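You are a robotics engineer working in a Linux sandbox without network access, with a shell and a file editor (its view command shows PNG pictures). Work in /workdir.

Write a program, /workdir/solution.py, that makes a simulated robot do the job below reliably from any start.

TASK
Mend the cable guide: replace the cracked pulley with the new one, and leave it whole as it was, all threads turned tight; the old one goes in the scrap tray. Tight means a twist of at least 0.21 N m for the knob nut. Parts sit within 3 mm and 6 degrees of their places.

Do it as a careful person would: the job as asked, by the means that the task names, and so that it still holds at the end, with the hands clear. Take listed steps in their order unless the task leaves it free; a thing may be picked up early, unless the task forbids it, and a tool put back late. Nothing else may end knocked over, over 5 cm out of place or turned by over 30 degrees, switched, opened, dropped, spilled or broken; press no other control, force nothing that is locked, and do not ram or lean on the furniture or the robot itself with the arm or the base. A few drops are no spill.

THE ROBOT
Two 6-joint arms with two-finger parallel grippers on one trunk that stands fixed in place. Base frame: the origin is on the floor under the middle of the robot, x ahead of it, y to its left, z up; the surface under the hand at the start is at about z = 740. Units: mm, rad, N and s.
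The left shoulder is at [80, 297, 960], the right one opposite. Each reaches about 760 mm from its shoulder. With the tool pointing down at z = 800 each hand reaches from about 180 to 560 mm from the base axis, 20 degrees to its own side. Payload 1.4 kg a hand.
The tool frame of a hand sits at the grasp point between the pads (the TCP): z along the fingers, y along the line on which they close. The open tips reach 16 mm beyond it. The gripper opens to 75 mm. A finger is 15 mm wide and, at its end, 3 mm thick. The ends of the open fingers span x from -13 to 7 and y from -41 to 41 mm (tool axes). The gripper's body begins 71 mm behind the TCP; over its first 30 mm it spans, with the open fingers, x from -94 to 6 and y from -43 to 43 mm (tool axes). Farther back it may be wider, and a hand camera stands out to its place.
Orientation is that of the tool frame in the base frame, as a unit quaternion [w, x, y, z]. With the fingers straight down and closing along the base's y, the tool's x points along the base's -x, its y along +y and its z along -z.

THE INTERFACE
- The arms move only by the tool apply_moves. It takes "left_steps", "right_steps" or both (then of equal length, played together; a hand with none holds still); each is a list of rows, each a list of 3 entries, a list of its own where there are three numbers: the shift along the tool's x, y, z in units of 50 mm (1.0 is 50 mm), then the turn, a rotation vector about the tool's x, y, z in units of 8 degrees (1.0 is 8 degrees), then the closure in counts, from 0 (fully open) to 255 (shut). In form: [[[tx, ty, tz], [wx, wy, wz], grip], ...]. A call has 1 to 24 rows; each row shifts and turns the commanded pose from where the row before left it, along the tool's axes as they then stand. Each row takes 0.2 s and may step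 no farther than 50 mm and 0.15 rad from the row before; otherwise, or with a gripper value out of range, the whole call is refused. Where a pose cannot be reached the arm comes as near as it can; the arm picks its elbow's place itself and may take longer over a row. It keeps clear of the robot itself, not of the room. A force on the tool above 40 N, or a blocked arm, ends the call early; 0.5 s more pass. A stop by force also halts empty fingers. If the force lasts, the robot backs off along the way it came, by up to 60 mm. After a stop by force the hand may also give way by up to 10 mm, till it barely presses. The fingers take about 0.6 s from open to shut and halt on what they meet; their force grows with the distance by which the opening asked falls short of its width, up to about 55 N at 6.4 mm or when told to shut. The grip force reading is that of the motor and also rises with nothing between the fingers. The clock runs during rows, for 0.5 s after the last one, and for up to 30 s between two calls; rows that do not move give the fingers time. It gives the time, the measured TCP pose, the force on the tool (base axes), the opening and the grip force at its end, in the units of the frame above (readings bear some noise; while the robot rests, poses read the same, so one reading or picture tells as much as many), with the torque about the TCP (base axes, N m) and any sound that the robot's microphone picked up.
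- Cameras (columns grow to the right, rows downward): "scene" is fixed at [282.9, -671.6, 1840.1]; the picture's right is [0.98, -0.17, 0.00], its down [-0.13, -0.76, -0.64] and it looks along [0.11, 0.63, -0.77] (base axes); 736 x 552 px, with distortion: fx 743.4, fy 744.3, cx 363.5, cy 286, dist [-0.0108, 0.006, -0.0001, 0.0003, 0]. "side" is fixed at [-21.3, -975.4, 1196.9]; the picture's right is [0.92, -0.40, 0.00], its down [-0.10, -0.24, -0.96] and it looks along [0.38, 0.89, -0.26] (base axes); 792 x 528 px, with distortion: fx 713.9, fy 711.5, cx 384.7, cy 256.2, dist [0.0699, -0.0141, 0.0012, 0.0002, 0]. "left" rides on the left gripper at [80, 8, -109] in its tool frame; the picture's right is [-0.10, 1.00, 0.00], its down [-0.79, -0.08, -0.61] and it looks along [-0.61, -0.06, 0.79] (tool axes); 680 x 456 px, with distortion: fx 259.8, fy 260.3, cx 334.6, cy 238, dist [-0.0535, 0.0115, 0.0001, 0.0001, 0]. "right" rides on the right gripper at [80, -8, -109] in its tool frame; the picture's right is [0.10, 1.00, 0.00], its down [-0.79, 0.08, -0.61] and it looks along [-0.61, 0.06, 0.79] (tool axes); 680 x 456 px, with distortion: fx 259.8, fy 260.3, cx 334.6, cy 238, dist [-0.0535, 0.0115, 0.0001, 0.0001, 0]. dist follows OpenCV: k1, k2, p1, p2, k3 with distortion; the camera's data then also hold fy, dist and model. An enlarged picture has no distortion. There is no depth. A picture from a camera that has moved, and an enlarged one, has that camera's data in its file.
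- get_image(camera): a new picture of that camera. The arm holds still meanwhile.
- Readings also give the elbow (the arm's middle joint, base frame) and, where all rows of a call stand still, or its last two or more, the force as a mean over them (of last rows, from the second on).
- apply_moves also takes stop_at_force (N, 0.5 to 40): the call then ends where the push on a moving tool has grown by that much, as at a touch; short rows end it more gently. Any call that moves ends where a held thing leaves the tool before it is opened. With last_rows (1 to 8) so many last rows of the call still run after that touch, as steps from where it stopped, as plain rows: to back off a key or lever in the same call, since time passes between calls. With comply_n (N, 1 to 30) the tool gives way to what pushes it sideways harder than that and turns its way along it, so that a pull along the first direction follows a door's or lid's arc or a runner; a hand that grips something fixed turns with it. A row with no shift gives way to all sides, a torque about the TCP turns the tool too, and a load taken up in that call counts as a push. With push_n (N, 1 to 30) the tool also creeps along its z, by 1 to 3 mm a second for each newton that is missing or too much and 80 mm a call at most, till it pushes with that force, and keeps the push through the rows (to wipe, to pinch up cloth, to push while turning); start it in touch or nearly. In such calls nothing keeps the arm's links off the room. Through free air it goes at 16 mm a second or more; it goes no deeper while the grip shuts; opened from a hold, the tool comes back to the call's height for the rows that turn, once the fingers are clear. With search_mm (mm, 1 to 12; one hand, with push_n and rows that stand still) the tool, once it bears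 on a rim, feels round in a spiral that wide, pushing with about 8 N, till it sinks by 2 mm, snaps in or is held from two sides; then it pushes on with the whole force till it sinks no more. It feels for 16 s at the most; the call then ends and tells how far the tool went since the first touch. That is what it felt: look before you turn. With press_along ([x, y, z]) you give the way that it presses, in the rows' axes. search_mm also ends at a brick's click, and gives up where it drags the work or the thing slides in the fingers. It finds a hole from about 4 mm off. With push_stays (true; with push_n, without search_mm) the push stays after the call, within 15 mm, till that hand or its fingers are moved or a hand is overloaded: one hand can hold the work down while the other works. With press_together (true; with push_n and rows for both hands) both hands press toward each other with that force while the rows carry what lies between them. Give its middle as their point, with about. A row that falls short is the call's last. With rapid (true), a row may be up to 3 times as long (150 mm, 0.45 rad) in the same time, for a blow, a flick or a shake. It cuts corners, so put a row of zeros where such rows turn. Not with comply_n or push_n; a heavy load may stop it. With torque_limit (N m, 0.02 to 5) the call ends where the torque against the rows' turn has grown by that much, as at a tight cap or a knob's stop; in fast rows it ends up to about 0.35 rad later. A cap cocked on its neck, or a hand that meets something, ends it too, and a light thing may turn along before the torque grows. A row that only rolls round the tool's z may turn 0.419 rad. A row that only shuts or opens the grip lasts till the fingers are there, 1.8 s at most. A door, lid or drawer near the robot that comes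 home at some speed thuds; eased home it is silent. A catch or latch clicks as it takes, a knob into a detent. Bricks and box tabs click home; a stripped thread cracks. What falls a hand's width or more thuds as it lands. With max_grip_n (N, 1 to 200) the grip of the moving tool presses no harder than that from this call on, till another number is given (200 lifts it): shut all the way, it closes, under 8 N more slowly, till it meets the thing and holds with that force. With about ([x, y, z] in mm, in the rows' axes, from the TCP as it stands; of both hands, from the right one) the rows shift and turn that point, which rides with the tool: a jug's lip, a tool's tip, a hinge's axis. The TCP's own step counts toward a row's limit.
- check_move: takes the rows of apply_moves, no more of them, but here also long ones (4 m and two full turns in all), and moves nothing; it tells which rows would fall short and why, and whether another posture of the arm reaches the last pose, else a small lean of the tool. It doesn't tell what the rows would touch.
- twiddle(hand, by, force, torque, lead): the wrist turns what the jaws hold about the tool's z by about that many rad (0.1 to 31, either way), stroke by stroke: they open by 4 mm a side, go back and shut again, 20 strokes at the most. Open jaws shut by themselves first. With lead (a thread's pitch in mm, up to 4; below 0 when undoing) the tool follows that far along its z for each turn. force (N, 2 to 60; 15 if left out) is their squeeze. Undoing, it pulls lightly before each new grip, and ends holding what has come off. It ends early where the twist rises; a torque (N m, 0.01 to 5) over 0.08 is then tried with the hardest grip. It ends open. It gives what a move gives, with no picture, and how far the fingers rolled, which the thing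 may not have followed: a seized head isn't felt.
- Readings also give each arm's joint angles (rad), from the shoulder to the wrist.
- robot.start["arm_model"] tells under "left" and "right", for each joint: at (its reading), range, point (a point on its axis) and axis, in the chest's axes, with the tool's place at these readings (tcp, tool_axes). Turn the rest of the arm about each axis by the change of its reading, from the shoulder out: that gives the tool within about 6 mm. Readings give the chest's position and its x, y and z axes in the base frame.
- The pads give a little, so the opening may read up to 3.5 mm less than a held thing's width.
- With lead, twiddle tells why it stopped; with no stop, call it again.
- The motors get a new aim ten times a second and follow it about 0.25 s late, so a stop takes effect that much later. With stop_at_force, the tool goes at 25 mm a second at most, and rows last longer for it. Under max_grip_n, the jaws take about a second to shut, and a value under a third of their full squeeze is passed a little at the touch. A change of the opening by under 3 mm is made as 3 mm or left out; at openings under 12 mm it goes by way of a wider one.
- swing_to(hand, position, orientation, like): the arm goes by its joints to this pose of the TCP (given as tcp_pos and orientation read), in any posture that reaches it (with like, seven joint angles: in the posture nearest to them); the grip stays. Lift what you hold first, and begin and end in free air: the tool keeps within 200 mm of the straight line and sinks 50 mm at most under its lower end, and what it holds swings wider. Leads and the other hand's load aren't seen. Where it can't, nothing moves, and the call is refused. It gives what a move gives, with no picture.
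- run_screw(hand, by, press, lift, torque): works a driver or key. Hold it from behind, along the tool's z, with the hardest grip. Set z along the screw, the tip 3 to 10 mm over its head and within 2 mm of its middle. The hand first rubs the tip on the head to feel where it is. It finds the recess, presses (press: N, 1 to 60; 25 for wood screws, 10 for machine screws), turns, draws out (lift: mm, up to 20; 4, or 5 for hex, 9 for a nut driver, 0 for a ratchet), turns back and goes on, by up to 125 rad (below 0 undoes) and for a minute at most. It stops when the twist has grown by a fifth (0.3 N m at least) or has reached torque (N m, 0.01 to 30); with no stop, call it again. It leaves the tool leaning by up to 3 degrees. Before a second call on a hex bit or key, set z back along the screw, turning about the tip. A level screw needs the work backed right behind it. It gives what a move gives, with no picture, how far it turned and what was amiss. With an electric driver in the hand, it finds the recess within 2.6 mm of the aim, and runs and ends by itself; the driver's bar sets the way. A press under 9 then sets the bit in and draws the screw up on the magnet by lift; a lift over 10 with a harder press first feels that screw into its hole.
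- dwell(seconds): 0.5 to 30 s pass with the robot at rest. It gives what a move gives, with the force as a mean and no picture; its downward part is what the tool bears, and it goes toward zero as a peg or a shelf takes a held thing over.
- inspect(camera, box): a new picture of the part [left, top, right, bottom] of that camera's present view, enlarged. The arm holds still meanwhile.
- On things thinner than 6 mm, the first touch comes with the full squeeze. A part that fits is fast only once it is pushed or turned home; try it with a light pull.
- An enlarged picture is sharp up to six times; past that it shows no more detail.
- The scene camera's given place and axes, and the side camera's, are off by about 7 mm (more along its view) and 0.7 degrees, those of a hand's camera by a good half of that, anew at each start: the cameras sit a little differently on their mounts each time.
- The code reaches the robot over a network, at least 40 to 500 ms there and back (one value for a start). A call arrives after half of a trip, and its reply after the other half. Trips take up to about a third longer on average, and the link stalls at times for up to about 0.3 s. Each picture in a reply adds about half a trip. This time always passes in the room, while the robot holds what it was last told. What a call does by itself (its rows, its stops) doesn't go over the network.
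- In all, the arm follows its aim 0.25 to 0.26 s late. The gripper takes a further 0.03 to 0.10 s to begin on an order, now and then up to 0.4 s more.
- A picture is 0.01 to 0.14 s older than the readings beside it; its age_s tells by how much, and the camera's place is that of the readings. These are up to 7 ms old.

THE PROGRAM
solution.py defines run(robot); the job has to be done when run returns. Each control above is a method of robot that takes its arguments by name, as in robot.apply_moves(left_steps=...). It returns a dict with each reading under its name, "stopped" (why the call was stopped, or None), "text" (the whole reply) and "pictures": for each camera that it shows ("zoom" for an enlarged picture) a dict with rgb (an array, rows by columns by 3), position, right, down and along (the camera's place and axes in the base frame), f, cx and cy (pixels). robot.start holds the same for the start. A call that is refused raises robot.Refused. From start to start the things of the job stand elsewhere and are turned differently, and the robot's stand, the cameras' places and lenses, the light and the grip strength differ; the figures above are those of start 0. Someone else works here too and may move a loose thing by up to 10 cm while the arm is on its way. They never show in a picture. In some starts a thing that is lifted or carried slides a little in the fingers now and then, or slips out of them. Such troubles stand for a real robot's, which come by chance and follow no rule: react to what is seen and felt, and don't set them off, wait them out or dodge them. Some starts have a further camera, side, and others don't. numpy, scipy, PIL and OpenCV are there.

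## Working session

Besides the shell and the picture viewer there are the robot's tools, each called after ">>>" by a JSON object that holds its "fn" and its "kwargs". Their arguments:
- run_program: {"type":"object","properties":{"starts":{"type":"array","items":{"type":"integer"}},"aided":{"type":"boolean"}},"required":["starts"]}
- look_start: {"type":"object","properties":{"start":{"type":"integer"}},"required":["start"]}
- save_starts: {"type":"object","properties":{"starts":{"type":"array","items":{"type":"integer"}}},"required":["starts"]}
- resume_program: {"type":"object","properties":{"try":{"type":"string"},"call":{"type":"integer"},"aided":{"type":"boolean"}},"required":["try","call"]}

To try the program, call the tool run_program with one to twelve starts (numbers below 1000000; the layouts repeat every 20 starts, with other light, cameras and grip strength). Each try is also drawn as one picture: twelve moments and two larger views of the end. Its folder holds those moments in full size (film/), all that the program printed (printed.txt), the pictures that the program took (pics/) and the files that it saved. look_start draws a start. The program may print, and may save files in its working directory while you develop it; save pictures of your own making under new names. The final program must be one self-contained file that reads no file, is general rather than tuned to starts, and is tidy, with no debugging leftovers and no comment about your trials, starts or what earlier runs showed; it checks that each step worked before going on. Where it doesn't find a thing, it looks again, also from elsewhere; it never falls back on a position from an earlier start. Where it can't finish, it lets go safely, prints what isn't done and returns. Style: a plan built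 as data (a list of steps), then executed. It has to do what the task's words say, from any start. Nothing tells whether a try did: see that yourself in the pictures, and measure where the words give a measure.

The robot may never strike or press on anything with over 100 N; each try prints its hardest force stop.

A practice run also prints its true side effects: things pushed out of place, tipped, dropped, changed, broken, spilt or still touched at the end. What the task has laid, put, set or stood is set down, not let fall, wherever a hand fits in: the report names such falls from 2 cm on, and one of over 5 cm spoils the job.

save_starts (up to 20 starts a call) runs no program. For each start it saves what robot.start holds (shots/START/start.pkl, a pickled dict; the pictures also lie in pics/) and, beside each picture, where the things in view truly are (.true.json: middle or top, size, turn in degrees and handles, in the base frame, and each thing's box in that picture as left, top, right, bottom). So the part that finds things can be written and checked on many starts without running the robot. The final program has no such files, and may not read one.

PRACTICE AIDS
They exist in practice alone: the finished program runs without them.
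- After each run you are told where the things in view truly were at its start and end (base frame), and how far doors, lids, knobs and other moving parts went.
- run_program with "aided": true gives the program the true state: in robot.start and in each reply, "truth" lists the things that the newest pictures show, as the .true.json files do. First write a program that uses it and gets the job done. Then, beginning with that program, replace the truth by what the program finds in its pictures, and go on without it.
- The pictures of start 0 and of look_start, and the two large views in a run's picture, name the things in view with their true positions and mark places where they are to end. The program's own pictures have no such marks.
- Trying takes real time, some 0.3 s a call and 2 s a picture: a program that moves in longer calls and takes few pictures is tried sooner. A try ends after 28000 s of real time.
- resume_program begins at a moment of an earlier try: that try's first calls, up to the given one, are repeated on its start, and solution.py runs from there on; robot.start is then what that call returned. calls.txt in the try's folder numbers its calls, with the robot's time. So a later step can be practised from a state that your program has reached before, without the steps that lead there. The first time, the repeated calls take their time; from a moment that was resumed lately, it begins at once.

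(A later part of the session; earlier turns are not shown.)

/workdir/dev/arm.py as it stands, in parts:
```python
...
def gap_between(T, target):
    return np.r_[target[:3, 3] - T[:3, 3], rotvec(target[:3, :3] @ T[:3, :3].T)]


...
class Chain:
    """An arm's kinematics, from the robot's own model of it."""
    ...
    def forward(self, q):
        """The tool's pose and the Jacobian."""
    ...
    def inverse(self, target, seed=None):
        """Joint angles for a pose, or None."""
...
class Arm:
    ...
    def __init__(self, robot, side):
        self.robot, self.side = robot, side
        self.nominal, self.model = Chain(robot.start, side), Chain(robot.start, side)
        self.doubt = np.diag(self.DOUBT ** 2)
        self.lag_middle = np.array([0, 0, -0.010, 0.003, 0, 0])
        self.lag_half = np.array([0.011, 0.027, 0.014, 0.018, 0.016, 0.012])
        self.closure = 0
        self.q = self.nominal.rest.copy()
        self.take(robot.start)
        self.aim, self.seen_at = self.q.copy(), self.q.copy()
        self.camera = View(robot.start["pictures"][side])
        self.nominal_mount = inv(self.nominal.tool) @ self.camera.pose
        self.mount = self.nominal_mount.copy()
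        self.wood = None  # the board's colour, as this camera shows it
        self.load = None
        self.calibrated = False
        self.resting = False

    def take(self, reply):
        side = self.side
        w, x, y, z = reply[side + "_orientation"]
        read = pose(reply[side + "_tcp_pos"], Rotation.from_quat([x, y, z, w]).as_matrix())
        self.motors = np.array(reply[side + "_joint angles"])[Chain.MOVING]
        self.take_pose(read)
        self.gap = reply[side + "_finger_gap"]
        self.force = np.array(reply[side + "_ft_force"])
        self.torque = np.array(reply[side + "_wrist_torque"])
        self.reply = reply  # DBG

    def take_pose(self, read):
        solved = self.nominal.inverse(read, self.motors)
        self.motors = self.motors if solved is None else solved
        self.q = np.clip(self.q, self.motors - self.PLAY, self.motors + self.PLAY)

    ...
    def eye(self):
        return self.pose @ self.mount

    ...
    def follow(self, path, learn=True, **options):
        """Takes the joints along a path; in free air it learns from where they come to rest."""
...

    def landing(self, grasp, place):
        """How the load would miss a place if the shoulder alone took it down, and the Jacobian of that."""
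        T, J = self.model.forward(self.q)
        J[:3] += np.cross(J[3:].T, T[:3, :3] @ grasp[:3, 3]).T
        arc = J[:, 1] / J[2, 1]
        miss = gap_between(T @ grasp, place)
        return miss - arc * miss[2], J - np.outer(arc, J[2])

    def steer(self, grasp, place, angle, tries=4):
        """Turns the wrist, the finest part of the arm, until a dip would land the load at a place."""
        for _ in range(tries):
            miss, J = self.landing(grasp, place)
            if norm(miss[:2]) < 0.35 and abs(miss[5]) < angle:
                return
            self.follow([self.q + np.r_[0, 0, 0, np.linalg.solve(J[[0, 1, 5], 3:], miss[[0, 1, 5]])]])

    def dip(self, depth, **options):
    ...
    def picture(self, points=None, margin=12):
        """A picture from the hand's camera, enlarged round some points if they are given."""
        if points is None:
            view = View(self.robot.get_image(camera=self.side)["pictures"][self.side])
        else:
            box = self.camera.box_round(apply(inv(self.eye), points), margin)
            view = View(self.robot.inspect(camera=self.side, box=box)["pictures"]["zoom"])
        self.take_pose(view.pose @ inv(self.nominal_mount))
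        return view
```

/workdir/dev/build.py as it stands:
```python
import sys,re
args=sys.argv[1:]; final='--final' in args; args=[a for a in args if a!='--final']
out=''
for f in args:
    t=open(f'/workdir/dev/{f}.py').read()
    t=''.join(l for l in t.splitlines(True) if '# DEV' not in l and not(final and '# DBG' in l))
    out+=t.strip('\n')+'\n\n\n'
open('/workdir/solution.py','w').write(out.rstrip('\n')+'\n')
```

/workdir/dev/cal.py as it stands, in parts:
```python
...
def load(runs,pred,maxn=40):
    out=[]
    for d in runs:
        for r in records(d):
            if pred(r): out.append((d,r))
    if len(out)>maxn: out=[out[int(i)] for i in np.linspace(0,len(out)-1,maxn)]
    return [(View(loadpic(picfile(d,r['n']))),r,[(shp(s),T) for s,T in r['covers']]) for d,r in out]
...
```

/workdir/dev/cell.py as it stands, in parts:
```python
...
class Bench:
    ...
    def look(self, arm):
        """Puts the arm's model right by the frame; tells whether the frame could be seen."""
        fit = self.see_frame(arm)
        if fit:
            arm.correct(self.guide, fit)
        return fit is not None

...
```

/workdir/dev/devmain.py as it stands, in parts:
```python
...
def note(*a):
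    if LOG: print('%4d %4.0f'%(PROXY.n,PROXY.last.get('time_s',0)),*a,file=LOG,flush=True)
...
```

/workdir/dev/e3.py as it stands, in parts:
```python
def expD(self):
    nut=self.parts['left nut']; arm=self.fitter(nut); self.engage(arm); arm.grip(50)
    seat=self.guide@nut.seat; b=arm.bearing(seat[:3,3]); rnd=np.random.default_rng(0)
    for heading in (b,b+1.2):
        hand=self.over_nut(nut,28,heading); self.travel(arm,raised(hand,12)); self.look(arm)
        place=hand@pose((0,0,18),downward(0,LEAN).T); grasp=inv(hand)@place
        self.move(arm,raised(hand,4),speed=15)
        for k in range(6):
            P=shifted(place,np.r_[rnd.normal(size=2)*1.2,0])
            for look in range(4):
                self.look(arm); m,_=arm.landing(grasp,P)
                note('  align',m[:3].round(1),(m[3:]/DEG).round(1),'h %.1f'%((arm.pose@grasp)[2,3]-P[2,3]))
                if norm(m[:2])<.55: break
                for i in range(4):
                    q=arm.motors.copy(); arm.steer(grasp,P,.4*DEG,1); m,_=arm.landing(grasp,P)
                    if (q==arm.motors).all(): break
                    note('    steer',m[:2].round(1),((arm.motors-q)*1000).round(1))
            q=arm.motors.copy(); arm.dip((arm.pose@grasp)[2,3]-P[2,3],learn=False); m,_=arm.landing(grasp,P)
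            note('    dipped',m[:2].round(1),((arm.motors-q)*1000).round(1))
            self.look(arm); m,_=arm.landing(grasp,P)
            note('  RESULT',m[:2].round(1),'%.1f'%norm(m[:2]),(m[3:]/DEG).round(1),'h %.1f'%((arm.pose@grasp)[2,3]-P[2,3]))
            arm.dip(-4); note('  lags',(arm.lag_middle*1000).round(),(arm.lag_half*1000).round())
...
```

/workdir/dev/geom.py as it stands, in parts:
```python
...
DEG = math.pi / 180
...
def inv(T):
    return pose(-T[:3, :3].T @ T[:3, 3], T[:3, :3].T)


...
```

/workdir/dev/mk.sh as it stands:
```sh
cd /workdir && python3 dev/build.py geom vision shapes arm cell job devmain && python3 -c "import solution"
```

```bash
cd /workdir; python3 - <<'E'
import pickle
s=pickle.load(open('shots/14/start.pkl','rb'))
for k,v in s.items():
    if k not in('pictures','text','truth'): print(k,v)
print({k:v for k,v in s['pictures']['left'].items() if k!='rgb'})
E
cat runs/017_start14/pics/$(ls runs/017_start14/pics | grep zoom.json | sed -n 8p); sed -n 130,175p runs/017_start14/log.txt | cut -c1-130;  tail -32 runs/017_start14/log.txt | cut -c1-130
```

```text
stopped None
time_s 0.0
left_tcp_pos [266.6, 56.0, 999.6]
left_orientation [0.005, 0.007, 1.0, -0.01]
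left_ft_force [0.4, 0.5, 0.4]
left_wrist_torque [0.02, 0.02, 0.01]
left_finger_gap 74.9
left_grasp_force 0.0
left_joint angles [0.77, 0.286, 0.0, 1.419, 1.417, 1.562, 0.756]
left_elbow [127.8, 234.0, 1213.1]
right_tcp_pos [320.0, -234.8, 1019.8]
right_orientation [0.007, -0.003, 1.0, 0.006]
right_ft_force [0.1, 0.0, 0.8]
right_wrist_torque [0.02, -0.02, 0.0]
right_finger_gap 74.9
right_grasp_force 0.1
right_joint angles [0.208, 0.145, 0.0, 1.508, 1.471, 1.562, 0.202]
right_elbow [117.0, -287.8, 1220.9]
chest position [0.0, -0.1, 960.0]
chest axes [[1.0, 0.0, 0.0], [0.0, 1.0, 0.0], [0.0, 0.0, 1.0]]
arm_model {'left': {'at': [0.76969, 0.28571, 0.00017, 1.41878, 1.41651, 1.56294, 0.75485], 'range': [[-2.58309, 3.01942], [-1.53589, 2.05949], [0.0, 0.0], [0.03491, 3.05433], [-1.53589, 1.53589], [0.03491, 3.10669], [-2.05949, 2.05949]], 'point': [[60.0, 300.0, -40.9], [74.3, 286.1, 0.0], [74.3, 286.1, 0.0], [127.8, 234.3, 253.3], [307.9, 59.8, 280.1], [337.4, 31.2, 207.0], [309.3, 58.0, 170.9]], 'axis': [[0.0, 0.0, -1.0], [0.6959, 0.7182, 0.0], [0.0, 0.0, 0.0], [0.6959, 0.7182, 0.0], [0.6959, 0.7182, 0.0], [0.718, -0.6957, 0.0206], [-0.0093, 0.02, 0.9998]], 'slides': [False, False, False, False, False, False, False], 'tcp': [266.6, 56.0, 39.5], 'tool_axes': [[-0.9998, 0.0147, -0.0096], [0.0149, 0.9997, -0.0199], [0.0093, -0.02, -0.9998]]}, 'right': {'at': [0.207, 0.14486, 0.0, 1.50814, 1.47201, 1.56137, 0.20246], 'range': [[-2.58309, 3.01942], [-1.53589, 2.05949], [0.0, 0.0], [0.03491, 3.05433], [-1.53589, 1.53589], [0.03491, 3.10669], [-2.05949, 2.05949]], 'point': [[60.0, -300.0, -40.9], [79.6, -295.9, 0.0], [79.6, -295.9, 0.0], [116.9, -288.0, 261.2], [360.7, -236.8, 300.9], [400.5, -228.5, 227.5], [362.3, -236.1, 191.6]], 'axis': [[0.0, 0.0, 1.0], [-0.2056, 0.9786, 0.0], [0.0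, 0.0, 0.0], [-0.2056, 0.9786, 0.0], [-0.2056, 0.9786, 0.0], [-0.9785, -0.2056, -0.0164], [0.0141, 0.0127, -0.9998]], 'slides': [False, False, False, False, False, False, False], 'tcp': [320.2, -234.7, 60.0], 'tool_axes': [[-0.9999, -0.0047, -0.0142], [-0.0049, 0.9999, 0.0126], [0.0141, 0.0127, -0.9998]]}}
{'position': array([ 186.2,   67.6, 1108.4]), 'right': array([ 0.1138,  0.9934, -0.0178]), 'down': array([ 0.7799, -0.0782,  0.621 ]), 'along': array([ 0.6155, -0.0845, -0.7836]), 'f': 259.8, 'cx': 334.6, 'cy': 238.0, 'fy': 260.3, 'dist': array([-0.0535,  0.0115,  0.0001,  0.0001,  0.    ]), 'model': 'radial', 'age_s': 0.025}
{"position": [310.3, -98.8, 940.7], "right": [-0.7202, 0.6936, -0.0079], "down": [0.4532, 0.4791, 0.7517], "along": [0.5253, 0.5379, -0.6594], "f": 427.7, "cx": 499.1, "cy": 417.3, "age_s": 0.05} 105  127     steer [0.4 0.4] [-2.  -3.5  6.4  2.6 -2.5 -1.6]
 106  129     steer [0.2 0.2] [ 0.1  2.6 -5.   1.9  2.1  1.7]
 107    0   look 0.87 252 [0.3 0.1 0.2] [-0. -0.  0.] [0.4 0.4 0.4]
 107    0   align [-0.2 -0.1  0. ] [ 0.  -0.1  0.1] h 2.6
 108  131     dipped [-0.2  0. ] [-2.9  2.7  2.8  1.6  0.9 -2.2]
 109    0   look 0.87 252 [0.4 0.4 0.8] [ 0.  -0.1  0. ] [0.4 0.4 0.4]
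 109    0   RESULT [-0.3 -0.1] 0.3 [ 0.  -0.1  0.1] h 1.7
 110  133   lags [-1. -9. -9.  9. -2. -0.] [11. 32. 15. 23. 19.  9.]
 111    0   look 0.85 259 [-0.1 -0.1 -0.9] [-0.2  0.1 -0. ] [0.4 0.4 0.4]
 111    0   align [-1.   0.3  0. ] [ 0.  -0.1  0.1] h 3.6
 112  134     steer [-0.3  0.5] [-1.   1.4 -0.   4.9 -4.3 -0.2]
 113  136     steer [ 0.7 -0.8] [-1.6 -0.9  1.3 -2.1 -9.  -2.7]
 114  137     steer [-0.6  0.8] [ 0.   0.5 -0.   0.1 14.8  2.5]
 115  138     steer [0.2 0.2] [-0.5 -2.2  2.5 -2.3 -8.9 -1.5]
 116    0   look 0.86 249 [0.1 0.2 0.1] [ 0.  -0.1 -0. ] [0.4 0.4 0.4]
 116    0   align [-0.3 -0.3  0. ] [-0.1 -0.3  0.1] h 3.3
 117  140     dipped [0.1 0.1] [-2.  -0.6  6.4 -1.5 -0.3 -2. ]
 118    0   look 0.87 248 [0.1 0.2 1. ] [ 0.1 -0.1 -0. ] [0.4 0.4 0.4]
 118    0   RESULT [-0.3 -0.4] 0.5 [-0.2 -0.2  0. ] h 2.8
 119  142   lags [-1. -5. -9.  8. -3. -1.] [11. 30. 15. 23. 17.  9.]
 120    0   look 0.87 250 [-0.  -0.1 -0.3] [-0.1  0.   0. ] [0.5 0.4 0.5]
 120    0   align [-1.  -1.6  0. ] [-0.2 -0.2  0.1] h 9.3
 121  144     steer [-0.6 -0.6] [-3.8 -0.1  3.3  5.3  3.4 -4.6]
 122  146     steer [1.8 1.1] [-0.4  1.8 -1.3 11.3 -5.4  0.3]
 123  147     steer [1.3 1.1] [ 1.8 -0.9  0.6 -5.3  5.1  2.1]
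 124  148     steer [-0.6 -0.6] [ -0.3  -0.6   1.3 -10.4  -2.4  -0.8]
 125    0   look 0.88 250 [-0.3  0.2 -0.1] [0.1 0.1 0. ] [0.5 0.4 0.5]
 125    0   align [-0.8 -1.2  0. ] [-0.  -0.3  0.1] h 9.5
 126  150     steer [-0.5 -0.8] [-3.2 -2.3  4.5  1.9  2.4 -4. ]
 127  151     steer [-0.3 -0.6] [ 0.1 -0.1  0.5  1.4  0.7  1.5]
 128  153     steer [0.4 1.5] [ 1.6 -0.  -0.8  7.6  5.8  0.6]
 129  154     steer [-0.5 -1.5] [ -2.4  -0.1   0.3 -13.7 -11.7  -2.1]
 130    0   look 0.88 250 [ 0.2 -0.4 -0.1] [-0.1 -0.1 -0. ] [0.5 0.4 0.5]
 130    0   align [-1.4 -1.9  0. ] [-0.2 -0.2  0.1] h 9.6
 131  156     steer [-1.1 -0.5] [-2.3 -3.6  6.4  4.4  5.8 -4.5]
 132  157     steer [3.  3.2] [ 0.7  2.2 -3.4 22.5 -2.9  2. ]
 133  158     steer [-0.4 -0.2] [  0.8  -2.3   3.2 -23.5  -1.3  -0.2]
 134  160     steer [-0.2  0. ] [-1.1  0.7 -1.3  4.7  1.   0.1]
 135    0   look 0.88 252 [-0.1  0.  -0. ] [-0.1  0.1  0. ] [0.5 0.4 0.5]
 135    0   align [-0.6 -0.5  0. ] [ 0.1 -0.3  0.1] h 9.7
 136  161     steer [-0.4 -0.3] [-1.4 -1.8  3.3 -0.2  1.4 -1.2]
 137  163     steer [0.5 0.5] [-1.   0.9 -0.9  5.1 -3.1 -1.4]
 138  164     steer [0.5 0.5] [ 2.2  0.1 -1.3 -1.7  1.7  2.4]
 139  166     steer [-1.2 -1.1] [  0.    0.1  -0.6 -10.3   1.5  -0.6]
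 140  168     dipped [-1.2 -1. ] [ 0.1 17.4  3.6 -2.1 -1.7 -0. ]
 141    0   look 0.86 248 [0.5 0.5 0.4] [ 0.1 -0.1  0. ] [0.4 0.4 0.4]
 118    0   look 0.87 248 [0.1 0.2 1. ] [ 0.1 -0.1 -0. ] [0.4 0.4 0.4]
 118    0   RESULT [-0.3 -0.4] 0.5 [-0.2 -0.2  0. ] h 2.8
 119  142   lags [-1. -5. -9.  8. -3. -1.] [11. 30. 15. 23. 17.  9.]
 120    0   look 0.87 250 [-0.  -0.1 -0.3] [-0.1  0.   0. ] [0.5 0.4 0.5]
 120    0   align [-1.  -1.6  0. ] [-0.2 -0.2  0.1] h 9.3
 121  144     steer [-0.6 -0.6] [-3.8 -0.1  3.3  5.3  3.4 -4.6]
 122  146     steer [1.8 1.1] [-0.4  1.8 -1.3 11.3 -5.4  0.3]
 123  147     steer [1.3 1.1] [ 1.8 -0.9  0.6 -5.3  5.1  2.1]
 124  148     steer [-0.6 -0.6] [ -0.3  -0.6   1.3 -10.4  -2.4  -0.8]
 125    0   look 0.88 250 [-0.3  0.2 -0.1] [0.1 0.1 0. ] [0.5 0.4 0.5]
 125    0   align [-0.8 -1.2  0. ] [-0.  -0.3  0.1] h 9.5
 126  150     steer [-0.5 -0.8] [-3.2 -2.3  4.5  1.9  2.4 -4. ]
 127  151     steer [-0.3 -0.6] [ 0.1 -0.1  0.5  1.4  0.7  1.5]
 128  153     steer [0.4 1.5] [ 1.6 -0.  -0.8  7.6  5.8  0.6]
 129  154     steer [-0.5 -1.5] [ -2.4  -0.1   0.3 -13.7 -11.7  -2.1]
 130    0   look 0.88 250 [ 0.2 -0.4 -0.1] [-0.1 -0.1 -0. ] [0.5 0.4 0.5]
 130    0   align [-1.4 -1.9  0. ] [-0.2 -0.2  0.1] h 9.6
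 131  156     steer [-1.1 -0.5] [-2.3 -3.6  6.4  4.4  5.8 -4.5]
 132  157     steer [3.  3.2] [ 0.7  2.2 -3.4 22.5 -2.9  2. ]
 133  158     steer [-0.4 -0.2] [  0.8  -2.3   3.2 -23.5  -1.3  -0.2]
 134  160     steer [-0.2  0. ] [-1.1  0.7 -1.3  4.7  1.   0.1]
 135    0   look 0.88 252 [-0.1  0.  -0. ] [-0.1  0.1  0. ] [0.5 0.4 0.5]
 135    0   align [-0.6 -0.5  0. ] [ 0.1 -0.3  0.1] h 9.7
 136  161     steer [-0.4 -0.3] [-1.4 -1.8  3.3 -0.2  1.4 -1.2]
 137  163     steer [0.5 0.5] [-1.   0.9 -0.9  5.1 -3.1 -1.4]
 138  164     steer [0.5 0.5] [ 2.2  0.1 -1.3 -1.7  1.7  2.4]
 139  166     steer [-1.2 -1.1] [  0.    0.1  -0.6 -10.3   1.5  -0.6]
 140  168     dipped [-1.2 -1. ] [ 0.1 17.4  3.6 -2.1 -1.7 -0. ]
 141    0   look 0.86 248 [0.5 0.5 0.4] [ 0.1 -0.1  0. ] [0.4 0.4 0.4]
 141    0   RESULT [-1.7 -1.7] 2.4 [-0.1 -0.1  0.1] h 2.6
 142  170   lags [-1. -4. -9.  7. -5.  4.] [11. 30. 15. 21. 17.  8.]
 142  170 END
```

```bash
cd /workdir; python3 - <<'E'
p='/workdir/dev/arm.py'; t=open(p).read()
def rep(a,b):
    global t
    assert t.count(a)==1,(t.count(a),a); t=t.replace(a,b)
rep('''        self.motors = np.array(reply[side + "_joint angles"])[Chain.MOVING]
        self.take_pose(read)
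''','''        self.take_pose(read, 0.0007, np.array(reply[side + "_joint angles"])[Chain.MOVING])
        self.read = np.array(reply[side + "_joint angles"])[Chain.MOVING]  # DBG
''')
rep('''    def take_pose(self, read):
        solved = self.nominal.inverse(read, self.motors)
        self.motors = self.motors if solved is None else solved
        self.q''','''    def take_pose(self, read, blur, angles):
        """Finds the motors' angles from the tool's pose as read, with its blur (rad), and the angles as read."""
        T, J = self.nominal.forward(angles)
        weights = 1 / np.repeat([0.08, blur], 3)
        J = J * weights[:, None]
        self.motors = angles + np.linalg.solve(J.T @ J + np.eye(6) / 0.0007 ** 2, J.T @ (gap_between(T, read) * weights))
        self.q''')
rep('''        self.take_pose(view.pose @ inv(self.nominal_mount))
''','''        self.take_pose(view.pose @ inv(self.nominal_mount), 0.0001, self.motors)
''')
open(p,'w').write(t)
p='/workdir/dev/e3.py'; t=open(p).read()
rep('''self.look(arm); m,_=arm.landing(grasp,P)
                note('  align',''','''q=arm.motors.copy(); self.look(arm); m,_=arm.landing(grasp,P); note('    fuse',((arm.motors-q)*1000).round(1),((arm.motors-arm.read)*1000).round(1))
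                note('  align',''')
rep('''q=arm.motors.copy(); arm.steer(grasp,P,.4*DEG,1); m,_=arm.landing(grasp,P)''','''m,J=arm.landing(grasp,P); want=np.linalg.solve(J[[0, 1, 5], 3:], m[[0, 1, 5]]); q=arm.motors.copy(); arm.steer(grasp,P,.4*DEG,1); m,_=arm.landing(grasp,P)''')
rep('''((arm.motors-q)*1000).round(1))
            q=''','''((arm.motors-q)*1000).round(1),'want',(want*1000).round(1),'lag',((arm.aim-arm.motors)*1000).round(1)[3:])
            q=''')
open(p,'w').write(t)
E
sh dev/mk.sh
```

```text
(no output)
```

>>> {"fn": "run_program", "kwargs": {"starts": [0,9,14], "aided": true}}

```text
start 0: the program ran to its end; ended at 196 s after 143 calls; force stops 0; side effects: none; picture: runs/018_start0/film.png
truly, at the start (base frame, mm): new pulley middle [546.0, 449.0, 762.0], turned 58.0 degrees; cover bar middle [482.0, 115.0, 795.0], turned -90.0 degrees; knob nut middle [482.0, 171.0, 807.0], turned -90.0 degrees; knob nut middle [482.0, 59.0, 807.0], turned -90.0 degrees; cracked pulley middle [482.0, 115.0, 772.0], turned -90.0 degrees; guide scrap top [522.0, -165.0, 757.0], turned -90.0 degrees; guide parts board middle [452.0, 115.0, 751.0], turned -90.0 degrees; guide frame middle [482.0, 115.0, 785.0], turned -90.0 degrees; scrap tray middle [522.0, -165.0, 768.0], turned -90.0 degrees; guide leaflet middle [691.0, 115.0, 873.0], turned -90.0 degrees
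truly, at the end (base frame, mm): new pulley middle [546.0, 449.0, 762.0], turned 58.0 degrees; cover bar middle [482.0, 115.0, 795.0], turned -90.0 degrees; knob nut middle [482.0, 171.0, 807.0], turned -90.0 degrees; knob nut middle [482.0, 59.0, 807.0], turned -90.0 degrees; cracked pulley middle [482.0, 115.0, 772.0], turned -90.0 degrees; guide scrap top [522.0, -165.0, 757.0], turned -90.0 degrees; guide frame middle [482.0, 115.0, 785.0], turned -90.0 degrees; guide parts board middle [452.0, 115.0, 751.0], turned -90.0 degrees; guide leaflet middle [691.0, 115.0, 873.0], turned -90.0 degrees; scrap tray middle [522.0, -165.0, 768.0], turned -90.0 degrees
wall 234

start 9: the program ran to its end; ended at 213 s after 130 calls; force stops 0; side effects: none; picture: runs/018_start9/film.png
truly, at the start (base frame, mm): new pulley middle [352.0, 393.0, 749.0], turned -33.0 degrees; cover bar middle [332.0, 15.0, 795.0], turned -90.0 degrees; knob nut middle [332.0, 71.0, 807.0], turned -90.0 degrees; knob nut middle [332.0, -41.0, 807.0], turned -90.0 degrees; cracked pulley middle [332.0, 15.0, 772.0], turned -90.0 degrees; guide scrap top [372.0, -265.0, 757.0], turned -90.0 degrees; guide frame middle [332.0, 15.0, 785.0], turned -90.0 degrees; scrap tray middle [372.0, -265.0, 768.0], turned -90.0 degrees; guide parts board middle [302.0, 15.0, 751.0], turned -90.0 degrees; guide leaflet middle [543.0, 24.0, 873.0], turned -90.0 degrees
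truly, at the end (base frame, mm): new pulley middle [352.0, 393.0, 749.0], turned -33.0 degrees; cover bar middle [332.0, 15.0, 795.0], turned -90.0 degrees; knob nut middle [332.0, 71.0, 807.0], turned -90.0 degrees; knob nut middle [332.0, -41.0, 807.0], turned -90.0 degrees; cracked pulley middle [332.0, 15.0, 772.0], turned -90.0 degrees; guide scrap top [372.0, -265.0, 757.0], turned -90.0 degrees; guide frame middle [332.0, 15.0, 785.0], turned -90.0 degrees; guide parts board middle [302.0, 15.0, 751.0], turned -90.0 degrees; guide leaflet middle [543.0, 24.0, 873.0], turned -90.0 degrees; scrap tray middle [372.0, -265.0, 768.0], turned -90.0 degrees
wall 248

start 14: the program ran to its end; ended at 180 s after 149 calls; force stops 0; side effects: none; picture: runs/018_start14/film.png
truly, at the start (base frame, mm): new pulley middle [435.0, 277.0, 758.0], turned 11.0 degrees; cover bar middle [382.0, -85.0, 795.0], turned -90.0 degrees; knob nut middle [382.0, -29.0, 807.0], turned -90.0 degrees; knob nut middle [382.0, -141.0, 807.0], turned -90.0 degrees; cracked pulley middle [382.0, -85.0, 772.0], turned -90.0 degrees; guide scrap top [422.0, -365.0, 757.0], turned -90.0 degrees; guide frame middle [382.0, -85.0, 785.0], turned -90.0 degrees; guide parts board middle [352.0, -85.0, 751.0], turned -90.0 degrees; scrap tray middle [422.0, -365.0, 768.0], turned -90.0 degrees; guide leaflet middle [591.0, -85.0, 873.0], turned -90.0 degrees
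truly, at the end (base frame, mm): new pulley middle [435.0, 277.0, 758.0], turned 11.0 degrees; cover bar middle [382.0, -85.0, 795.0], turned -90.0 degrees; knob nut middle [382.0, -29.0, 807.0], turned -90.0 degrees; knob nut middle [382.0, -141.0, 807.0], turned -90.0 degrees; cracked pulley middle [382.0, -85.0, 772.0], turned -90.0 degrees; guide scrap top [422.0, -365.0, 757.0], turned -90.0 degrees; guide frame middle [382.0, -85.0, 785.0], turned -90.0 degrees; guide parts board middle [352.0, -85.0, 751.0], turned -90.0 degrees; guide leaflet middle [591.0, -85.0, 873.0], turned -90.0 degrees; scrap tray middle [422.0, -365.0, 768.0], turned -90.0 degrees
wall 224
```

```bash
cd /workdir; grep -h -E "RESULT|Trace|Error" runs/018_start*/log.txt | cut -c1-60 | paste - - -; grep fuse runs/018_start14/log.txt | head -12;  grep fuse runs/018_start0/log.txt | tail -12; grep -E "steer|dipped" runs/018_start14/log.txt | cut -c1-150 | head -70
```

```text
  18    0   RESULT [-0.1  0.4] 0.4 [-0.4 -0.3 -0.2] h -0.5	  30    0   RESULT [-0.1  0.1] 0.2 [-0.6 -0.2  0.1] h 0.5	  37    0   RESULT [ 0.2 -0. ] 0.2 [-0.7 -0.6 -0. ] h 0.8
  51    0   RESULT [-0.4 -0.1] 0.4 [-1.  -0.1  0. ] h 2.2	  62    0   RESULT [-0.6  0.5] 0.7 [-0.1 -0.7 -0. ] h 2.3	  77    0   RESULT [-0. -0.] 0.1 [-0.7 -0.8  0. ] h 2.4
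  88    0   RESULT [-0.1  0. ] 0.1 [-0.2 -0.9  0. ] h 1.5	  97    0   RESULT [-0.1 -0.2] 0.2 [-0.  -0.7  0.1] h 2.6	 109    0   RESULT [-0.8  0.1] 0.8 [-0.1 -0.4  0.1] h 3.7
 118    0   RESULT [-0.5  0.2] 0.6 [-0.8 -0.2  0. ] h -1.2	 129    0   RESULT [-0.6  0.3] 0.7 [-0.8 -0.4  0.1] h 2.1	 142    0   RESULT [ 0.1 -0. ] 0.1 [-0.5 -0.8  0.1] h -1.0
  24    0   RESULT [0.3 0. ] 0.3 [ 0.7 -0.4 -0.1] h 0.6	  33    0   RESULT [-0.  -0.3] 0.3 [ 0.7 -0.2 -0.1] h -1.3	  42    0   RESULT [-0.1 -0.5] 0.5 [ 0.5 -0.7 -0.1] h 1.1
  56    0   RESULT [0.3 0.3] 0.4 [ 0.7 -0.2  0.1] h 3.1	  68    0   RESULT [-0.  -0.4] 0.4 [ 1.2 -0.7 -0.1] h 2.1	  81    0   RESULT [-0.2  0.1] 0.2 [ 0.9 -0.8 -0.1] h 1.6
 103    0   RESULT [0.4 0.1] 0.4 [ 0.2 -1.1  0.1] h 0.0	 122    0   RESULT [-0.2 -0.5] 0.6 [ 0.4 -0.6  0.3] h -0.6	 126    0   RESULT [ 0.5 -0.1] 0.5 [ 0.4 -0.6  0.3] h 3.7
 132    0   RESULT [-0.2 -0.1] 0.2 [ 0.  -0.2  0.2] h 2.3	 140    0   RESULT [-0.  -0.1] 0.2 [-0.1 -0.4  0.2] h 3.3	 148    0   RESULT [ 0.2 -0.3] 0.4 [ 0.2 -0.6  0.2] h -0.9
  17    0   RESULT [ 0.3 -0.1] 0.3 [-0.6 -0.5  0. ] h 0.5	  26    0   RESULT [0.2 0.4] 0.5 [-0.5 -0.3 -0. ] h -0.6	  44    0   RESULT [ 0.1 -0.1] 0.1 [-0.8 -0.7  0. ] h -1.2
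  53    0   RESULT [ 0.3 -0.3] 0.4 [-1.1 -0.1  0.2] h -3.2	  60    0   RESULT [-0.3 -0.2] 0.4 [-0.3 -0.7 -0.1] h 1.8	  66    0   RESULT [0.1 0.5] 0.5 [-0.6 -0.7 -0. ] h 0.8
  77    0   RESULT [0.4 0. ] 0.4 [-0.2 -1.2  0.2] h 2.1	  86    0   RESULT [ 0.1 -0.4] 0.4 [-0.2 -0.8  0.1] h 1.6	  92    0   RESULT [0.4 0.5] 0.6 [-0.1 -0.6  0.1] h 0.8
 101    0   RESULT [-0.5 -0.4] 0.7 [-0.8 -0.   0.1] h 0.8	 120    0   RESULT [-0.1 -0.3] 0.3 [-0.7 -0.2  0.1] h 1.8	 129    0   RESULT [ 0.5 -0.1] 0.5 [-0.4 -0.6  0.1] h 0.8
  15    0     fuse [ 0.4  0.6 -1.3  0.2  0.8  0.2] [ 1.1  1.7 -1.4  0.1  1.2  0.9]
  20    0     fuse [-0.2  0.8 -1.8  0.8 -0.1 -0. ] [-0.1  0.6 -2.2 -0.4 -0.6  0.1]
  22    0     fuse [-0.   0.2 -0.8  0.7  0.5  0.1] [-0.2  0.4 -2.1  0.3  0.8 -0.3]
  26    0     fuse [ 0.  -0.3 -0.7 -0.3  0.6  0. ] [ 0.2 -0.3 -1.  -0.6  0.9 -0.8]
  31    0     fuse [ 0.6  0.4 -0.6 -0.5  0.7  0.2] [ 0.8 -0.5 -1.  -1.2  0.2 -0.1]
  35    0     fuse [-0.  -0.9 -1.3  0.3  0.2 -0.4] [-1.2 -0.5 -1.3 -0.   0.4 -1.1]
  40    0     fuse [ 0.6  0.3 -1.2  0.7  0.3  0.2] [ 1.   0.1 -1.3  0.8  1.1 -0.2]
  44    0     fuse [-0.4  0.6 -1.6  0.3 -0.  -0.5] [ 0.7 -0.  -2.1 -0.5  0.2 -1. ]
  49    0     fuse [-0.1  0.3 -1.4  0.3  0.   0.1] [-0.9  0.3 -1.3  0.7 -0.6  0.3]
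  54    0     fuse [-0.5  0.5 -1.2  0.7  0.2 -1.2] [-0.3  0.  -1.7  0.4 -0.2 -1.5]
  58    0     fuse [-0.2  0.5 -1.5  0.6 -0.1 -0.1] [-0.7  0.2 -1.9  0.5 -0.3 -0.7]
  63    0     fuse [ 0.1 -0.1 -0.9  0.6  1.   0.1] [ 0.3  0.1 -1.3 -0.4  1.   0.9]
  95    0     fuse [-1.1 -1.3  1.8 -2.7 -0.4 -1.6] [ 0.7 -1.5  2.4 -2.1 -1.7 -1.1]
  99    0     fuse [-1.  -1.6  1.6 -1.9  0.2 -1.1] [ 0.  -1.8  2.6 -0.9 -0.5 -1.8]
 104    0     fuse [-0.8 -1.3  0.  -6.3  0.4 -1. ] [ 0.5 -0.8  0.8 -6.7  0.1 -0.5]
 107    0     fuse [-1.3 -2.   2.2 -2.5  0.3 -1.8] [ 0.2 -1.8  3.1 -1.9  0.1 -2.5]
 111    0     fuse [-1.2 -1.8  1.  -1.3 -0.2 -2.2] [-0.1 -1.5  1.6 -1.2  0.1 -2.3]
 116    0     fuse [-1.3 -0.9  1.8 -2.4 -0.5 -1.1] [ 0.  -1.9  1.8 -2.6 -1.3 -0.1]
 120    0     fuse [-0.9 -1.2  0.9 -1.6 -0.2 -2. ] [ 0.4 -1.7  0.8 -1.7 -0.2 -1.7]
 125    0     fuse [-0.9 -1.2  1.2 -2.1 -0.9 -2. ] [ 1.3 -1.2  1.7 -1.5 -1.5 -1.5]
 127    0     fuse [-1.1 -1.8  0.7 -1.2 -0.6  0.4] [ 0.9 -1.1  0.9 -1.6 -1.5  0.2]
 131    0     fuse [-1.3 -1.6  1.4 -2.6 -0.4 -1.1] [ 0.8 -1.6  2.1 -1.6 -0.8 -1.7]
 136    0     fuse [-1.1 -1.6  2.  -2.2  0.2 -1.6] [-0.4 -0.6  2.  -2.3  0.1 -0.7]
 140    0     fuse [-1.1 -1.1  1.3 -2.7 -1.  -2.4] [ 0.6 -0.9  1.8 -2.3 -1.  -1.8]
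  16   30     steer [0.2 0.4] [ 2.  -1.1 -0.8  0.9  8.3 -1.8] want [-1.8  5.4  0.4] lag [-21.7  14.3   2.2]
  17   32     steer [0.3 0.3] [ 1.  -0.4  0.8 -0.8 -1.8  3.9] want [-1.7 -0.5  2.2] lag [-23.3   0.1  10.3]
  18   33     steer [0.2 0.4] [ 0.1 -0.1 -0.5  0.2  0.4 -3.2] want [-1.7 -0.5 -1.7] lag [-25.9  -0.4 -11. ]
  19   34     steer [-2.  -1.8] [ -0.1  -0.2   0.4 -12.7   0.4   5.2] want [-1.7 -0.5  1.5] lag [-15.6  -0.8   7.4]
  21   36     steer [-0.1  0.1] [-0.1 -0.3  0.9 14.  -1.1 -7.4] want [11.5  0.1 -3.8] lag [18.   1.  -8.8]
  23   38     dipped [0.3 0.1] [ 0.4 14.2  1.2 -1.4  0.4  2.4]
  27   42     steer [0.8 0.4] [ 1.1  1.1  0.9 -0.7  2.1  0.4] want [-3.2  2.1  1.2] lag [-23.   16.    0.7]
  28   43     steer [0.7 0.5] [-0.1  0.6 -0.7  0.4  0.9 -0.1] want [-3.2  1.6  0.8] lag [-25.9  17.4   0.8]
  29   45     steer [0.6 0.4] [ 0.8 -0.6 -0.7 -0.7 -0.7  0.5] want [-3.2  0.7  0.9] lag [-27.8   3.5   0.3]
  30   46     steer [0.4 0.2] [ 0.3  0.2 -0.8 -0.2 -0.6 -0.1] want [-2.6  0.7  0.4] lag [-29.7   4.1   0.4]
  32   48     dipped [0.3 0. ] [-1.2 10.8  0.4 -0.1 -0.9 -0.2]
  36   52     steer [-0.6  0.2] [-0.6 -0.3  1.3  5.1 -3.6  1.3] want [ 4.9 -4.5  2.3] lag [ 15.2 -14.4  10.2]
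  37   53     steer [-0.5  0.1] [ 1.5 -0.9  0.3 -1.5 -0.4 -0.2] want [ 1.1 -2.6  1. ] lag [ -5.4 -16.    1.6]
  38   55     steer [-0.4  0. ] [ 0.4 -0.1 -0.5  0.2 -0.7  0.3] want [ 1.1 -2.2  1.2] lag [ -5.6 -17.8   1.3]
  39   56     steer [ 0.3 -0.7] [-1.7 -0.4  0.1 -0.7 -5.9 -0.6] want [ 1.1 -1.5  0.9] lag [ -4.9 -14.3   2. ]
  41   58     dipped [-0.2 -0.4] [ 2.   1.8  0.7 -0.4  3.4  0. ]
  45   62     steer [-2.   0.3] [  1.3   0.3   1.7 -14.   15.4   2. ] want [-5.9  6.5  1.2] lag [-22.3   9.4   9.2]
  46   63     steer [-0.5 -1.4] [ -1.5  -0.    0.3   3.  -15.9  -2.8] want [ 5.2 -8.5 -0.8] lag [ 22.3 -13.5   2. ]
  47   64     steer [-0.6 -1.2] [ 1.  -0.4  0.3  0.1  5.2  4.1] want [5.1 4.2 1.9] lag [26.3 14.6  7.3]
  48   66     steer [-0.8 -0.9] [-0.2  0.2 -0.2  0.8  1.5 -2.1] want [ 4.8  2.3 -2.1] lag [ 29.3  14.9 -10.1]
  50   67     steer [1.7 1.1] [-0.2 -0.6  1.1 12.  -0.2  0.2] want [ 4.3  1.8 -0.3] lag [20.6 16.7 -1.7]
  51   69     steer [1.5 1.3] [ 0.3  0.5 -0.7 -2.2  2.3  0.9] want [-7.8  1.8 -0.5] lag [-30.4  16.8  -2.6]
  52   70     steer [-2.2 -1.9] [  1.3  -0.9   0.3 -20.6  -1.2  -0.9] want [-7.8 -0.3 -1.4] lag [-16.1   1.4 -10.6]
  53   71     steer [0.3 0.3] [-0.3  0.2  0.2 16.7 -0.6  1.2] want [11.5 -0.3 -0.5] lag [21.9  2.  -4.6]
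  55   74     dipped [0.3 0.3] [ 0.6  9.9  1.3 -0.6 -0.1  1.6]
  59   78     steer [0.4 1.4] [-1.1  0.4  1.7 17.9  6.9 -4.5] want [13.3  1.4 -2. ] lag [ 17.7  13.2 -10.1]
  60   79     steer [0.  0.4] [ 0.6 -0.4  0.3 -7.2 -5.5  2.1] want [-4.7 -3.7  2.5] lag [-21.7 -15.1   7.9]
  61   80     steer [0.  0.4] [ 0.9  0.2 -0.5  1.   0.  -0.6] want [-1.1 -1.4  0.3] lag [ -1.9 -16.2  -0.4]
  62   82     steer [0.  0.4] [ 0.6 -0.3 -0.  -0.2 -0.1  0.3] want [-1.1 -1.4  0.9] lag [ -1.7 -18.5  -0.7]
  64   83     steer [ 0.3 -0.7] [-0.9  0.2  0.5 -0.4 -8.8 -0.1] want [ 0.8 -3.6  0.7] lag [ -0.1 -15.5  -0.5]
  65   85     steer [-0.2 -0. ] [-1.4 -0.7  0.7  0.2  7.8 -0.2] want [0.8 4.2 0.8] lag [-0.3 12.6 -0.4]
  67   87     dipped [-0.1 -0.3] [ 0.5 19.2  0.3 -0.1 -2.3 -0.2]
  71   91     steer [0.3 0.5] [ 1.2  1.1  0.9 -2.7 -4.   1.4] want [-2.9 -3.9  2.5] lag [-23.6 -17.3   8.8]
  72   92     steer [0.2 0.5] [-0.1 -0.  -0.  -0.2  3.  -1.2] want [-2.1 -0.9  1. ] lag [-25.8  -4.7   1.5]
  73   94     steer [-2.  -1.5] [ -1.1  -0.5   0.3 -11.4  -0.8   1.4] want [-1.9 -0.9  2.2] lag [-16.8  -3.9   9.4]
  74   95     steer [-0.5 -0.1] [ 2.2  0.  -0.6 11.4  0.1 -1.8] want [ 9.5 -0.9  0.8] lag [21.  -4.   2.3]
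  76   97     steer [ 0.1 -0.6] [-1.  -0.8  2.1  0.4 -9.5  1.2] want [ 1.5 -3.7  1.8] lag [ 21.9 -14.2   9.8]
  77   98     steer [-0.6  0.2] [ 0.1 -0.7 -0.4  0.1  9.  -0.4] want [1.  3.  0.6] lag [ 2.1 10.5  1. ]
  78   99     steer [-0.3 -0.1] [ 0.3  0.3 -0.2 -1.  -5.4  0.5] want [ 1.  -2.8  0.9] lag [  3.1 -16.2   0.5]
  80  101     dipped [-0.3  0.1] [-2.1  5.3  1.5 -0.3  0.1  0.1]
  87  111     steer [1.6 0.7] [ -5.4  -2.    1.2  18.7 -15.2   2. ] want [  8.8 -10.5   1.7] lag [ 18.1 -12.7  11.3]
  88  112     steer [1.4 0.7] [ 0.9  0.2  0.3 -4.   4.3 -0. ] want [-6.3  3.4 -0.4] lag [-21.8  14.1   0.8]
  89  114     steer [-1.2 -1. ] [  0.6  -0.4  -0.  -11.9   2.6   0.1] want [-5.9  2.3 -0.3] lag [-14.6  13.3   0.7]
  90  115     steer [-0.8 -0.7] [-1.4 -0.  -0.2  5.6 -3.1 -1.4] want [ 6.  -0.3 -0.4] lag [23.3  1.5  2.2]
  92  117     steer [-0.3 -0.5] [-0.9 -0.5  1.9  4.1  0.9 -2.3] want [ 4.6  0.7 -1.4] lag [24.6  1.7 -8.3]
  93  118     steer [1.7 1.4] [-0.   0.  -0.6 10.6  0.2 -0.6] want [2.  0.7 0.8] lag [15.6  1.4  3. ]
  94  120     steer [1.7 1.4] [-1.5  0.3 -0.8 -3.1 -1.1  1.5] want [-8.6  0.7  1.4] lag [-25.6   2.6  11.5]
  95  121     steer [-1.4 -1.4] [ -0.1  -0.8   1.3 -16.5   0.3  -0.7] want [-8.6  0.7 -0.1] lag [-15.9   2.3   2.1]
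  97  123     steer [0.5 0.3] [-1.3 -0.1  0.8 14.7  0.6 -3.2] want [ 9.   0.8 -2.1] lag [14.9  1.4 -7.4]
  98  124     steer [-1.3 -0.5] [ -2.   -1.    1.5 -11.1  -1.1   0.2] want [-2.2  0.8  1. ] lag [-12.8   2.5   2.9]
  99  126     steer [-1.  -0.7] [ 3.   0.  -0.9  3.9 -2.1  0.4] want [ 5.2 -2.9 -0.5] lag [ 21.7 -13.8   1.2]
 100  127     steer [0.2 0.4] [-1.  -0.2  0.2  6.6  2.4 -1.4] want [ 4.8 -1.  -0.9] lag [18.9 -2.   2.6]
 102  129     dipped [0.3 0.1] [-1.6 14.6  2.3 -0.1  0.5 -1.9]
 106  133     steer [0.6 0.3] [-3.2  1.   1.6 -0.2  7.9 -4.5] want [-2.8  8.1 -2.1] lag [-17.   14.3  -5.2]
 107  134     steer [-0.5  0.1] [ 2.7 -0.2  0.2 -6.4  4.   8.9] want [-2.8  1.2  2.4] lag [-13.   11.3   6.1]
 108  136     steer [-0.4 -0.1] [ 0.5 -0.7  1.   1.8 -5.  -5.4] want [ 2.4 -2.8 -6.5] lag [ 23.3 -15.1  -8.7]
 109  137     steer [-0.4 -0.1] [-1.7  0.3 -0.5  0.9  1.   0.4] want [ 1.5 -1.  -1. ] lag [23.9 -2.1 -2.2]
 111  139     steer [-0.4 -0.4] [-2.5 -0.6  2.3  0.7  0.3 -1.5] want [ 2.6  0.2 -2.4] lag [27.2 -0.7 -9.4]
 112  140     steer [1.1 0.9] [-0.6  0.7 -1.   8.2 -0.9  0.1] want [ 2.3  0.2 -0.9] lag [21.1  0.2 -2.2]
 113  141     steer [1.1 1. ] [-0.3 -1.5  1.4 -3.4  1.1  0.2] want [-5.3  0.2 -1. ] lag [-17.8  -0.9  -2.4]
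 114  143     steer [1.1 1. ] [ 0.3  0.4 -0.3 -0.4  0.  -0.7] want [-5.7 -0.  -1.2] lag [-22.1  -1.2  -9.8]
 116  144     steer [-0.1 -0.1] [-1.7 -0.9  2.2 -4.3 -0.6 -7.8] want [-4.2  0.3 -2.6] lag [-20.9  -0.1  -6.4]
 118  146     steer [-0.3 -0.3] [-0.8 -0.7  2.8  2.4 -0.   0.5] want [2.  0.3 2.8] lag [22.  -0.4  9.7]
 119  147     steer [-0.3 -0.3] [ 1.3  0.4 -0.8 -0.9  1.  -0.7] want [1.2 0.3 2.3] lag [ 2.1 -1.5 12.8]
 120  149     steer [ 0.  -0.2] [ 1.  -0.5 -0.6  0.7  0.2  7.6] want [1.2 0.3 3. ] lag [ 1.4 -1.6  7.6]
 121  150     dipped [ 0.  -0.2] [-0.1 10.8 -0.1 -0.4 -1.1  0.2]
 125  155     dipped [ 0.4 -0.1] [-1.   4.   2.   0.7  0.4 -2.5]
 129  158     steer [-0.1  0.1] [-1.2  0.1  2.9 -8.8 -0.6 -4.3] want [-7.4 -1.  -5.4] lag [-19.2  -1.8  -8.2]
 131  161     dipped [-0.1  0. ] [ 0.1 14.9  2.2  1.1 -0.1 -0. ]
 135  165     steer [0.5 0.2] [-1.9  0.6  1.8  7.  -6.8 -2.8] want [ 3.  -4.7 -3.5] lag [ 19.7 -14.1  -8.6]
```

```bash
cd /workdir; python3 - <<'E'
p='/workdir/dev/arm.py'; t=open(p).read()
def rep(a,b):
    global t
    assert t.count(a)==1,(t.count(a),a); t=t.replace(a,b)
rep('''self.take_pose(view.pose @ inv(self.nominal_mount), 0.0001, self.motors)''','''self.take_pose(view.pose @ inv(self.nominal_mount), 0.002, self.motors)''')
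rep('''self.nominal_mount = inv(self.nominal.tool) @ self.camera.pose''','''self.nominal_mount = inv(self.nominal.forward(self.motors)[0]) @ self.camera.pose''')
rep('''            self.follow([self.q + np.r_[0, 0, 0, np.linalg.solve(J[[0, 1, 5], 3:], miss[[0, 1, 5]])]])
''','''            self.nudge(np.r_[0, 0, 0, np.linalg.solve(J[[0, 1, 5], 3:], miss[[0, 1, 5]])])
''')
rep('''    def landing(self, grasp, place):''','''    def nudge(self, step):
        """Turns joints a little. A joint at rest breaks free with a jerk, so each takes a run-up."""
        step = step * (np.abs(step) > 0.0012)
        run_up = 0.018 * (step != 0)
        back = np.minimum(step - run_up, -0.6 * run_up) * (step < run_up) + (step - run_up) * (step >= run_up)
        self.follow([self.q + here for here in (back / 2, back, back, step - run_up / 2, step)])

    def landing(self, grasp, place):''')
open(p,'w').write(t)
E
sh dev/mk.sh
```

```text
(no output)
```

>>> {"fn": "run_program", "kwargs": {"starts": [0,9,14], "aided": true}}

```text
start 0: the program ran to its end; ended at 251 s after 146 calls; force stops 0; side effects: none; picture: runs/019_start0/film.png
truly, at the start (base frame, mm): new pulley middle [546.0, 449.0, 762.0], turned 58.0 degrees; cover bar middle [482.0, 115.0, 795.0], turned -90.0 degrees; knob nut middle [482.0, 171.0, 807.0], turned -90.0 degrees; knob nut middle [482.0, 59.0, 807.0], turned -90.0 degrees; cracked pulley middle [482.0, 115.0, 772.0], turned -90.0 degrees; guide scrap top [522.0, -165.0, 757.0], turned -90.0 degrees; guide parts board middle [452.0, 115.0, 751.0], turned -90.0 degrees; guide frame middle [482.0, 115.0, 785.0], turned -90.0 degrees; scrap tray middle [522.0, -165.0, 768.0], turned -90.0 degrees; guide leaflet middle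 [691.0, 115.0, 873.0], turned -90.0 degrees
truly, at the end (base frame, mm): new pulley middle [546.0, 449.0, 762.0], turned 58.0 degrees; cover bar middle [482.0, 115.0, 795.0], turned -90.0 degrees; knob nut middle [482.0, 171.0, 807.0], turned -90.0 degrees; knob nut middle [482.0, 59.0, 807.0], turned -90.0 degrees; cracked pulley middle [482.0, 115.0, 772.0], turned -90.0 degrees; guide scrap top [522.0, -165.0, 757.0], turned -90.0 degrees; guide frame middle [482.0, 115.0, 785.0], turned -90.0 degrees; guide parts board middle [452.0, 115.0, 751.0], turned -90.0 degrees; guide leaflet middle [691.0, 115.0, 873.0], turned -90.0 degrees; scrap tray middle [522.0, -165.0, 768.0], turned -90.0 degrees
wall 374

start 9: the program ran to its end; ended at 242 s after 126 calls; force stops 0; side effects: none; picture: runs/019_start9/film.png
truly, at the start (base frame, mm): new pulley middle [352.0, 393.0, 749.0], turned -33.0 degrees; cover bar middle [332.0, 15.0, 795.0], turned -90.0 degrees; knob nut middle [332.0, 71.0, 807.0], turned -90.0 degrees; knob nut middle [332.0, -41.0, 807.0], turned -90.0 degrees; cracked pulley middle [332.0, 15.0, 772.0], turned -90.0 degrees; guide scrap top [372.0, -265.0, 757.0], turned -90.0 degrees; guide frame middle [332.0, 15.0, 785.0], turned -90.0 degrees; scrap tray middle [372.0, -265.0, 768.0], turned -90.0 degrees; guide parts board middle [302.0, 15.0, 751.0], turned -90.0 degrees; guide leaflet middle [543.0, 24.0, 873.0], turned -90.0 degrees
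truly, at the end (base frame, mm): new pulley middle [352.0, 393.0, 749.0], turned -33.0 degrees; cover bar middle [332.0, 15.0, 795.0], turned -90.0 degrees; knob nut middle [332.0, 71.0, 807.0], turned -90.0 degrees; knob nut middle [332.0, -41.0, 807.0], turned -90.0 degrees; cracked pulley middle [332.0, 15.0, 772.0], turned -90.0 degrees; guide scrap top [372.0, -265.0, 757.0], turned -90.0 degrees; guide frame middle [332.0, 15.0, 785.0], turned -90.0 degrees; guide parts board middle [302.0, 15.0, 751.0], turned -90.0 degrees; guide leaflet middle [543.0, 24.0, 873.0], turned -90.0 degrees; scrap tray middle [372.0, -265.0, 768.0], turned -90.0 degrees
wall 345

start 14: the program ran to its end; ended at 191 s after 127 calls; force stops 0; side effects: none; picture: runs/019_start14/film.png
truly, at the start (base frame, mm): new pulley middle [435.0, 277.0, 758.0], turned 11.0 degrees; cover bar middle [382.0, -85.0, 795.0], turned -90.0 degrees; knob nut middle [382.0, -29.0, 807.0], turned -90.0 degrees; knob nut middle [382.0, -141.0, 807.0], turned -90.0 degrees; cracked pulley middle [382.0, -85.0, 772.0], turned -90.0 degrees; guide scrap top [422.0, -365.0, 757.0], turned -90.0 degrees; guide frame middle [382.0, -85.0, 785.0], turned -90.0 degrees; guide parts board middle [352.0, -85.0, 751.0], turned -90.0 degrees; scrap tray middle [422.0, -365.0, 768.0], turned -90.0 degrees; guide leaflet middle [591.0, -85.0, 873.0], turned -90.0 degrees
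truly, at the end (base frame, mm): new pulley middle [435.0, 277.0, 758.0], turned 11.0 degrees; cover bar middle [382.0, -85.0, 795.0], turned -90.0 degrees; knob nut middle [382.0, -29.0, 807.0], turned -90.0 degrees; knob nut middle [382.0, -141.0, 807.0], turned -90.0 degrees; cracked pulley middle [382.0, -85.0, 772.0], turned -90.0 degrees; guide scrap top [422.0, -365.0, 757.0], turned -90.0 degrees; guide frame middle [382.0, -85.0, 785.0], turned -90.0 degrees; guide parts board middle [352.0, -85.0, 751.0], turned -90.0 degrees; guide leaflet middle [591.0, -85.0, 873.0], turned -90.0 degrees; scrap tray middle [422.0, -365.0, 768.0], turned -90.0 degrees
wall 284
```

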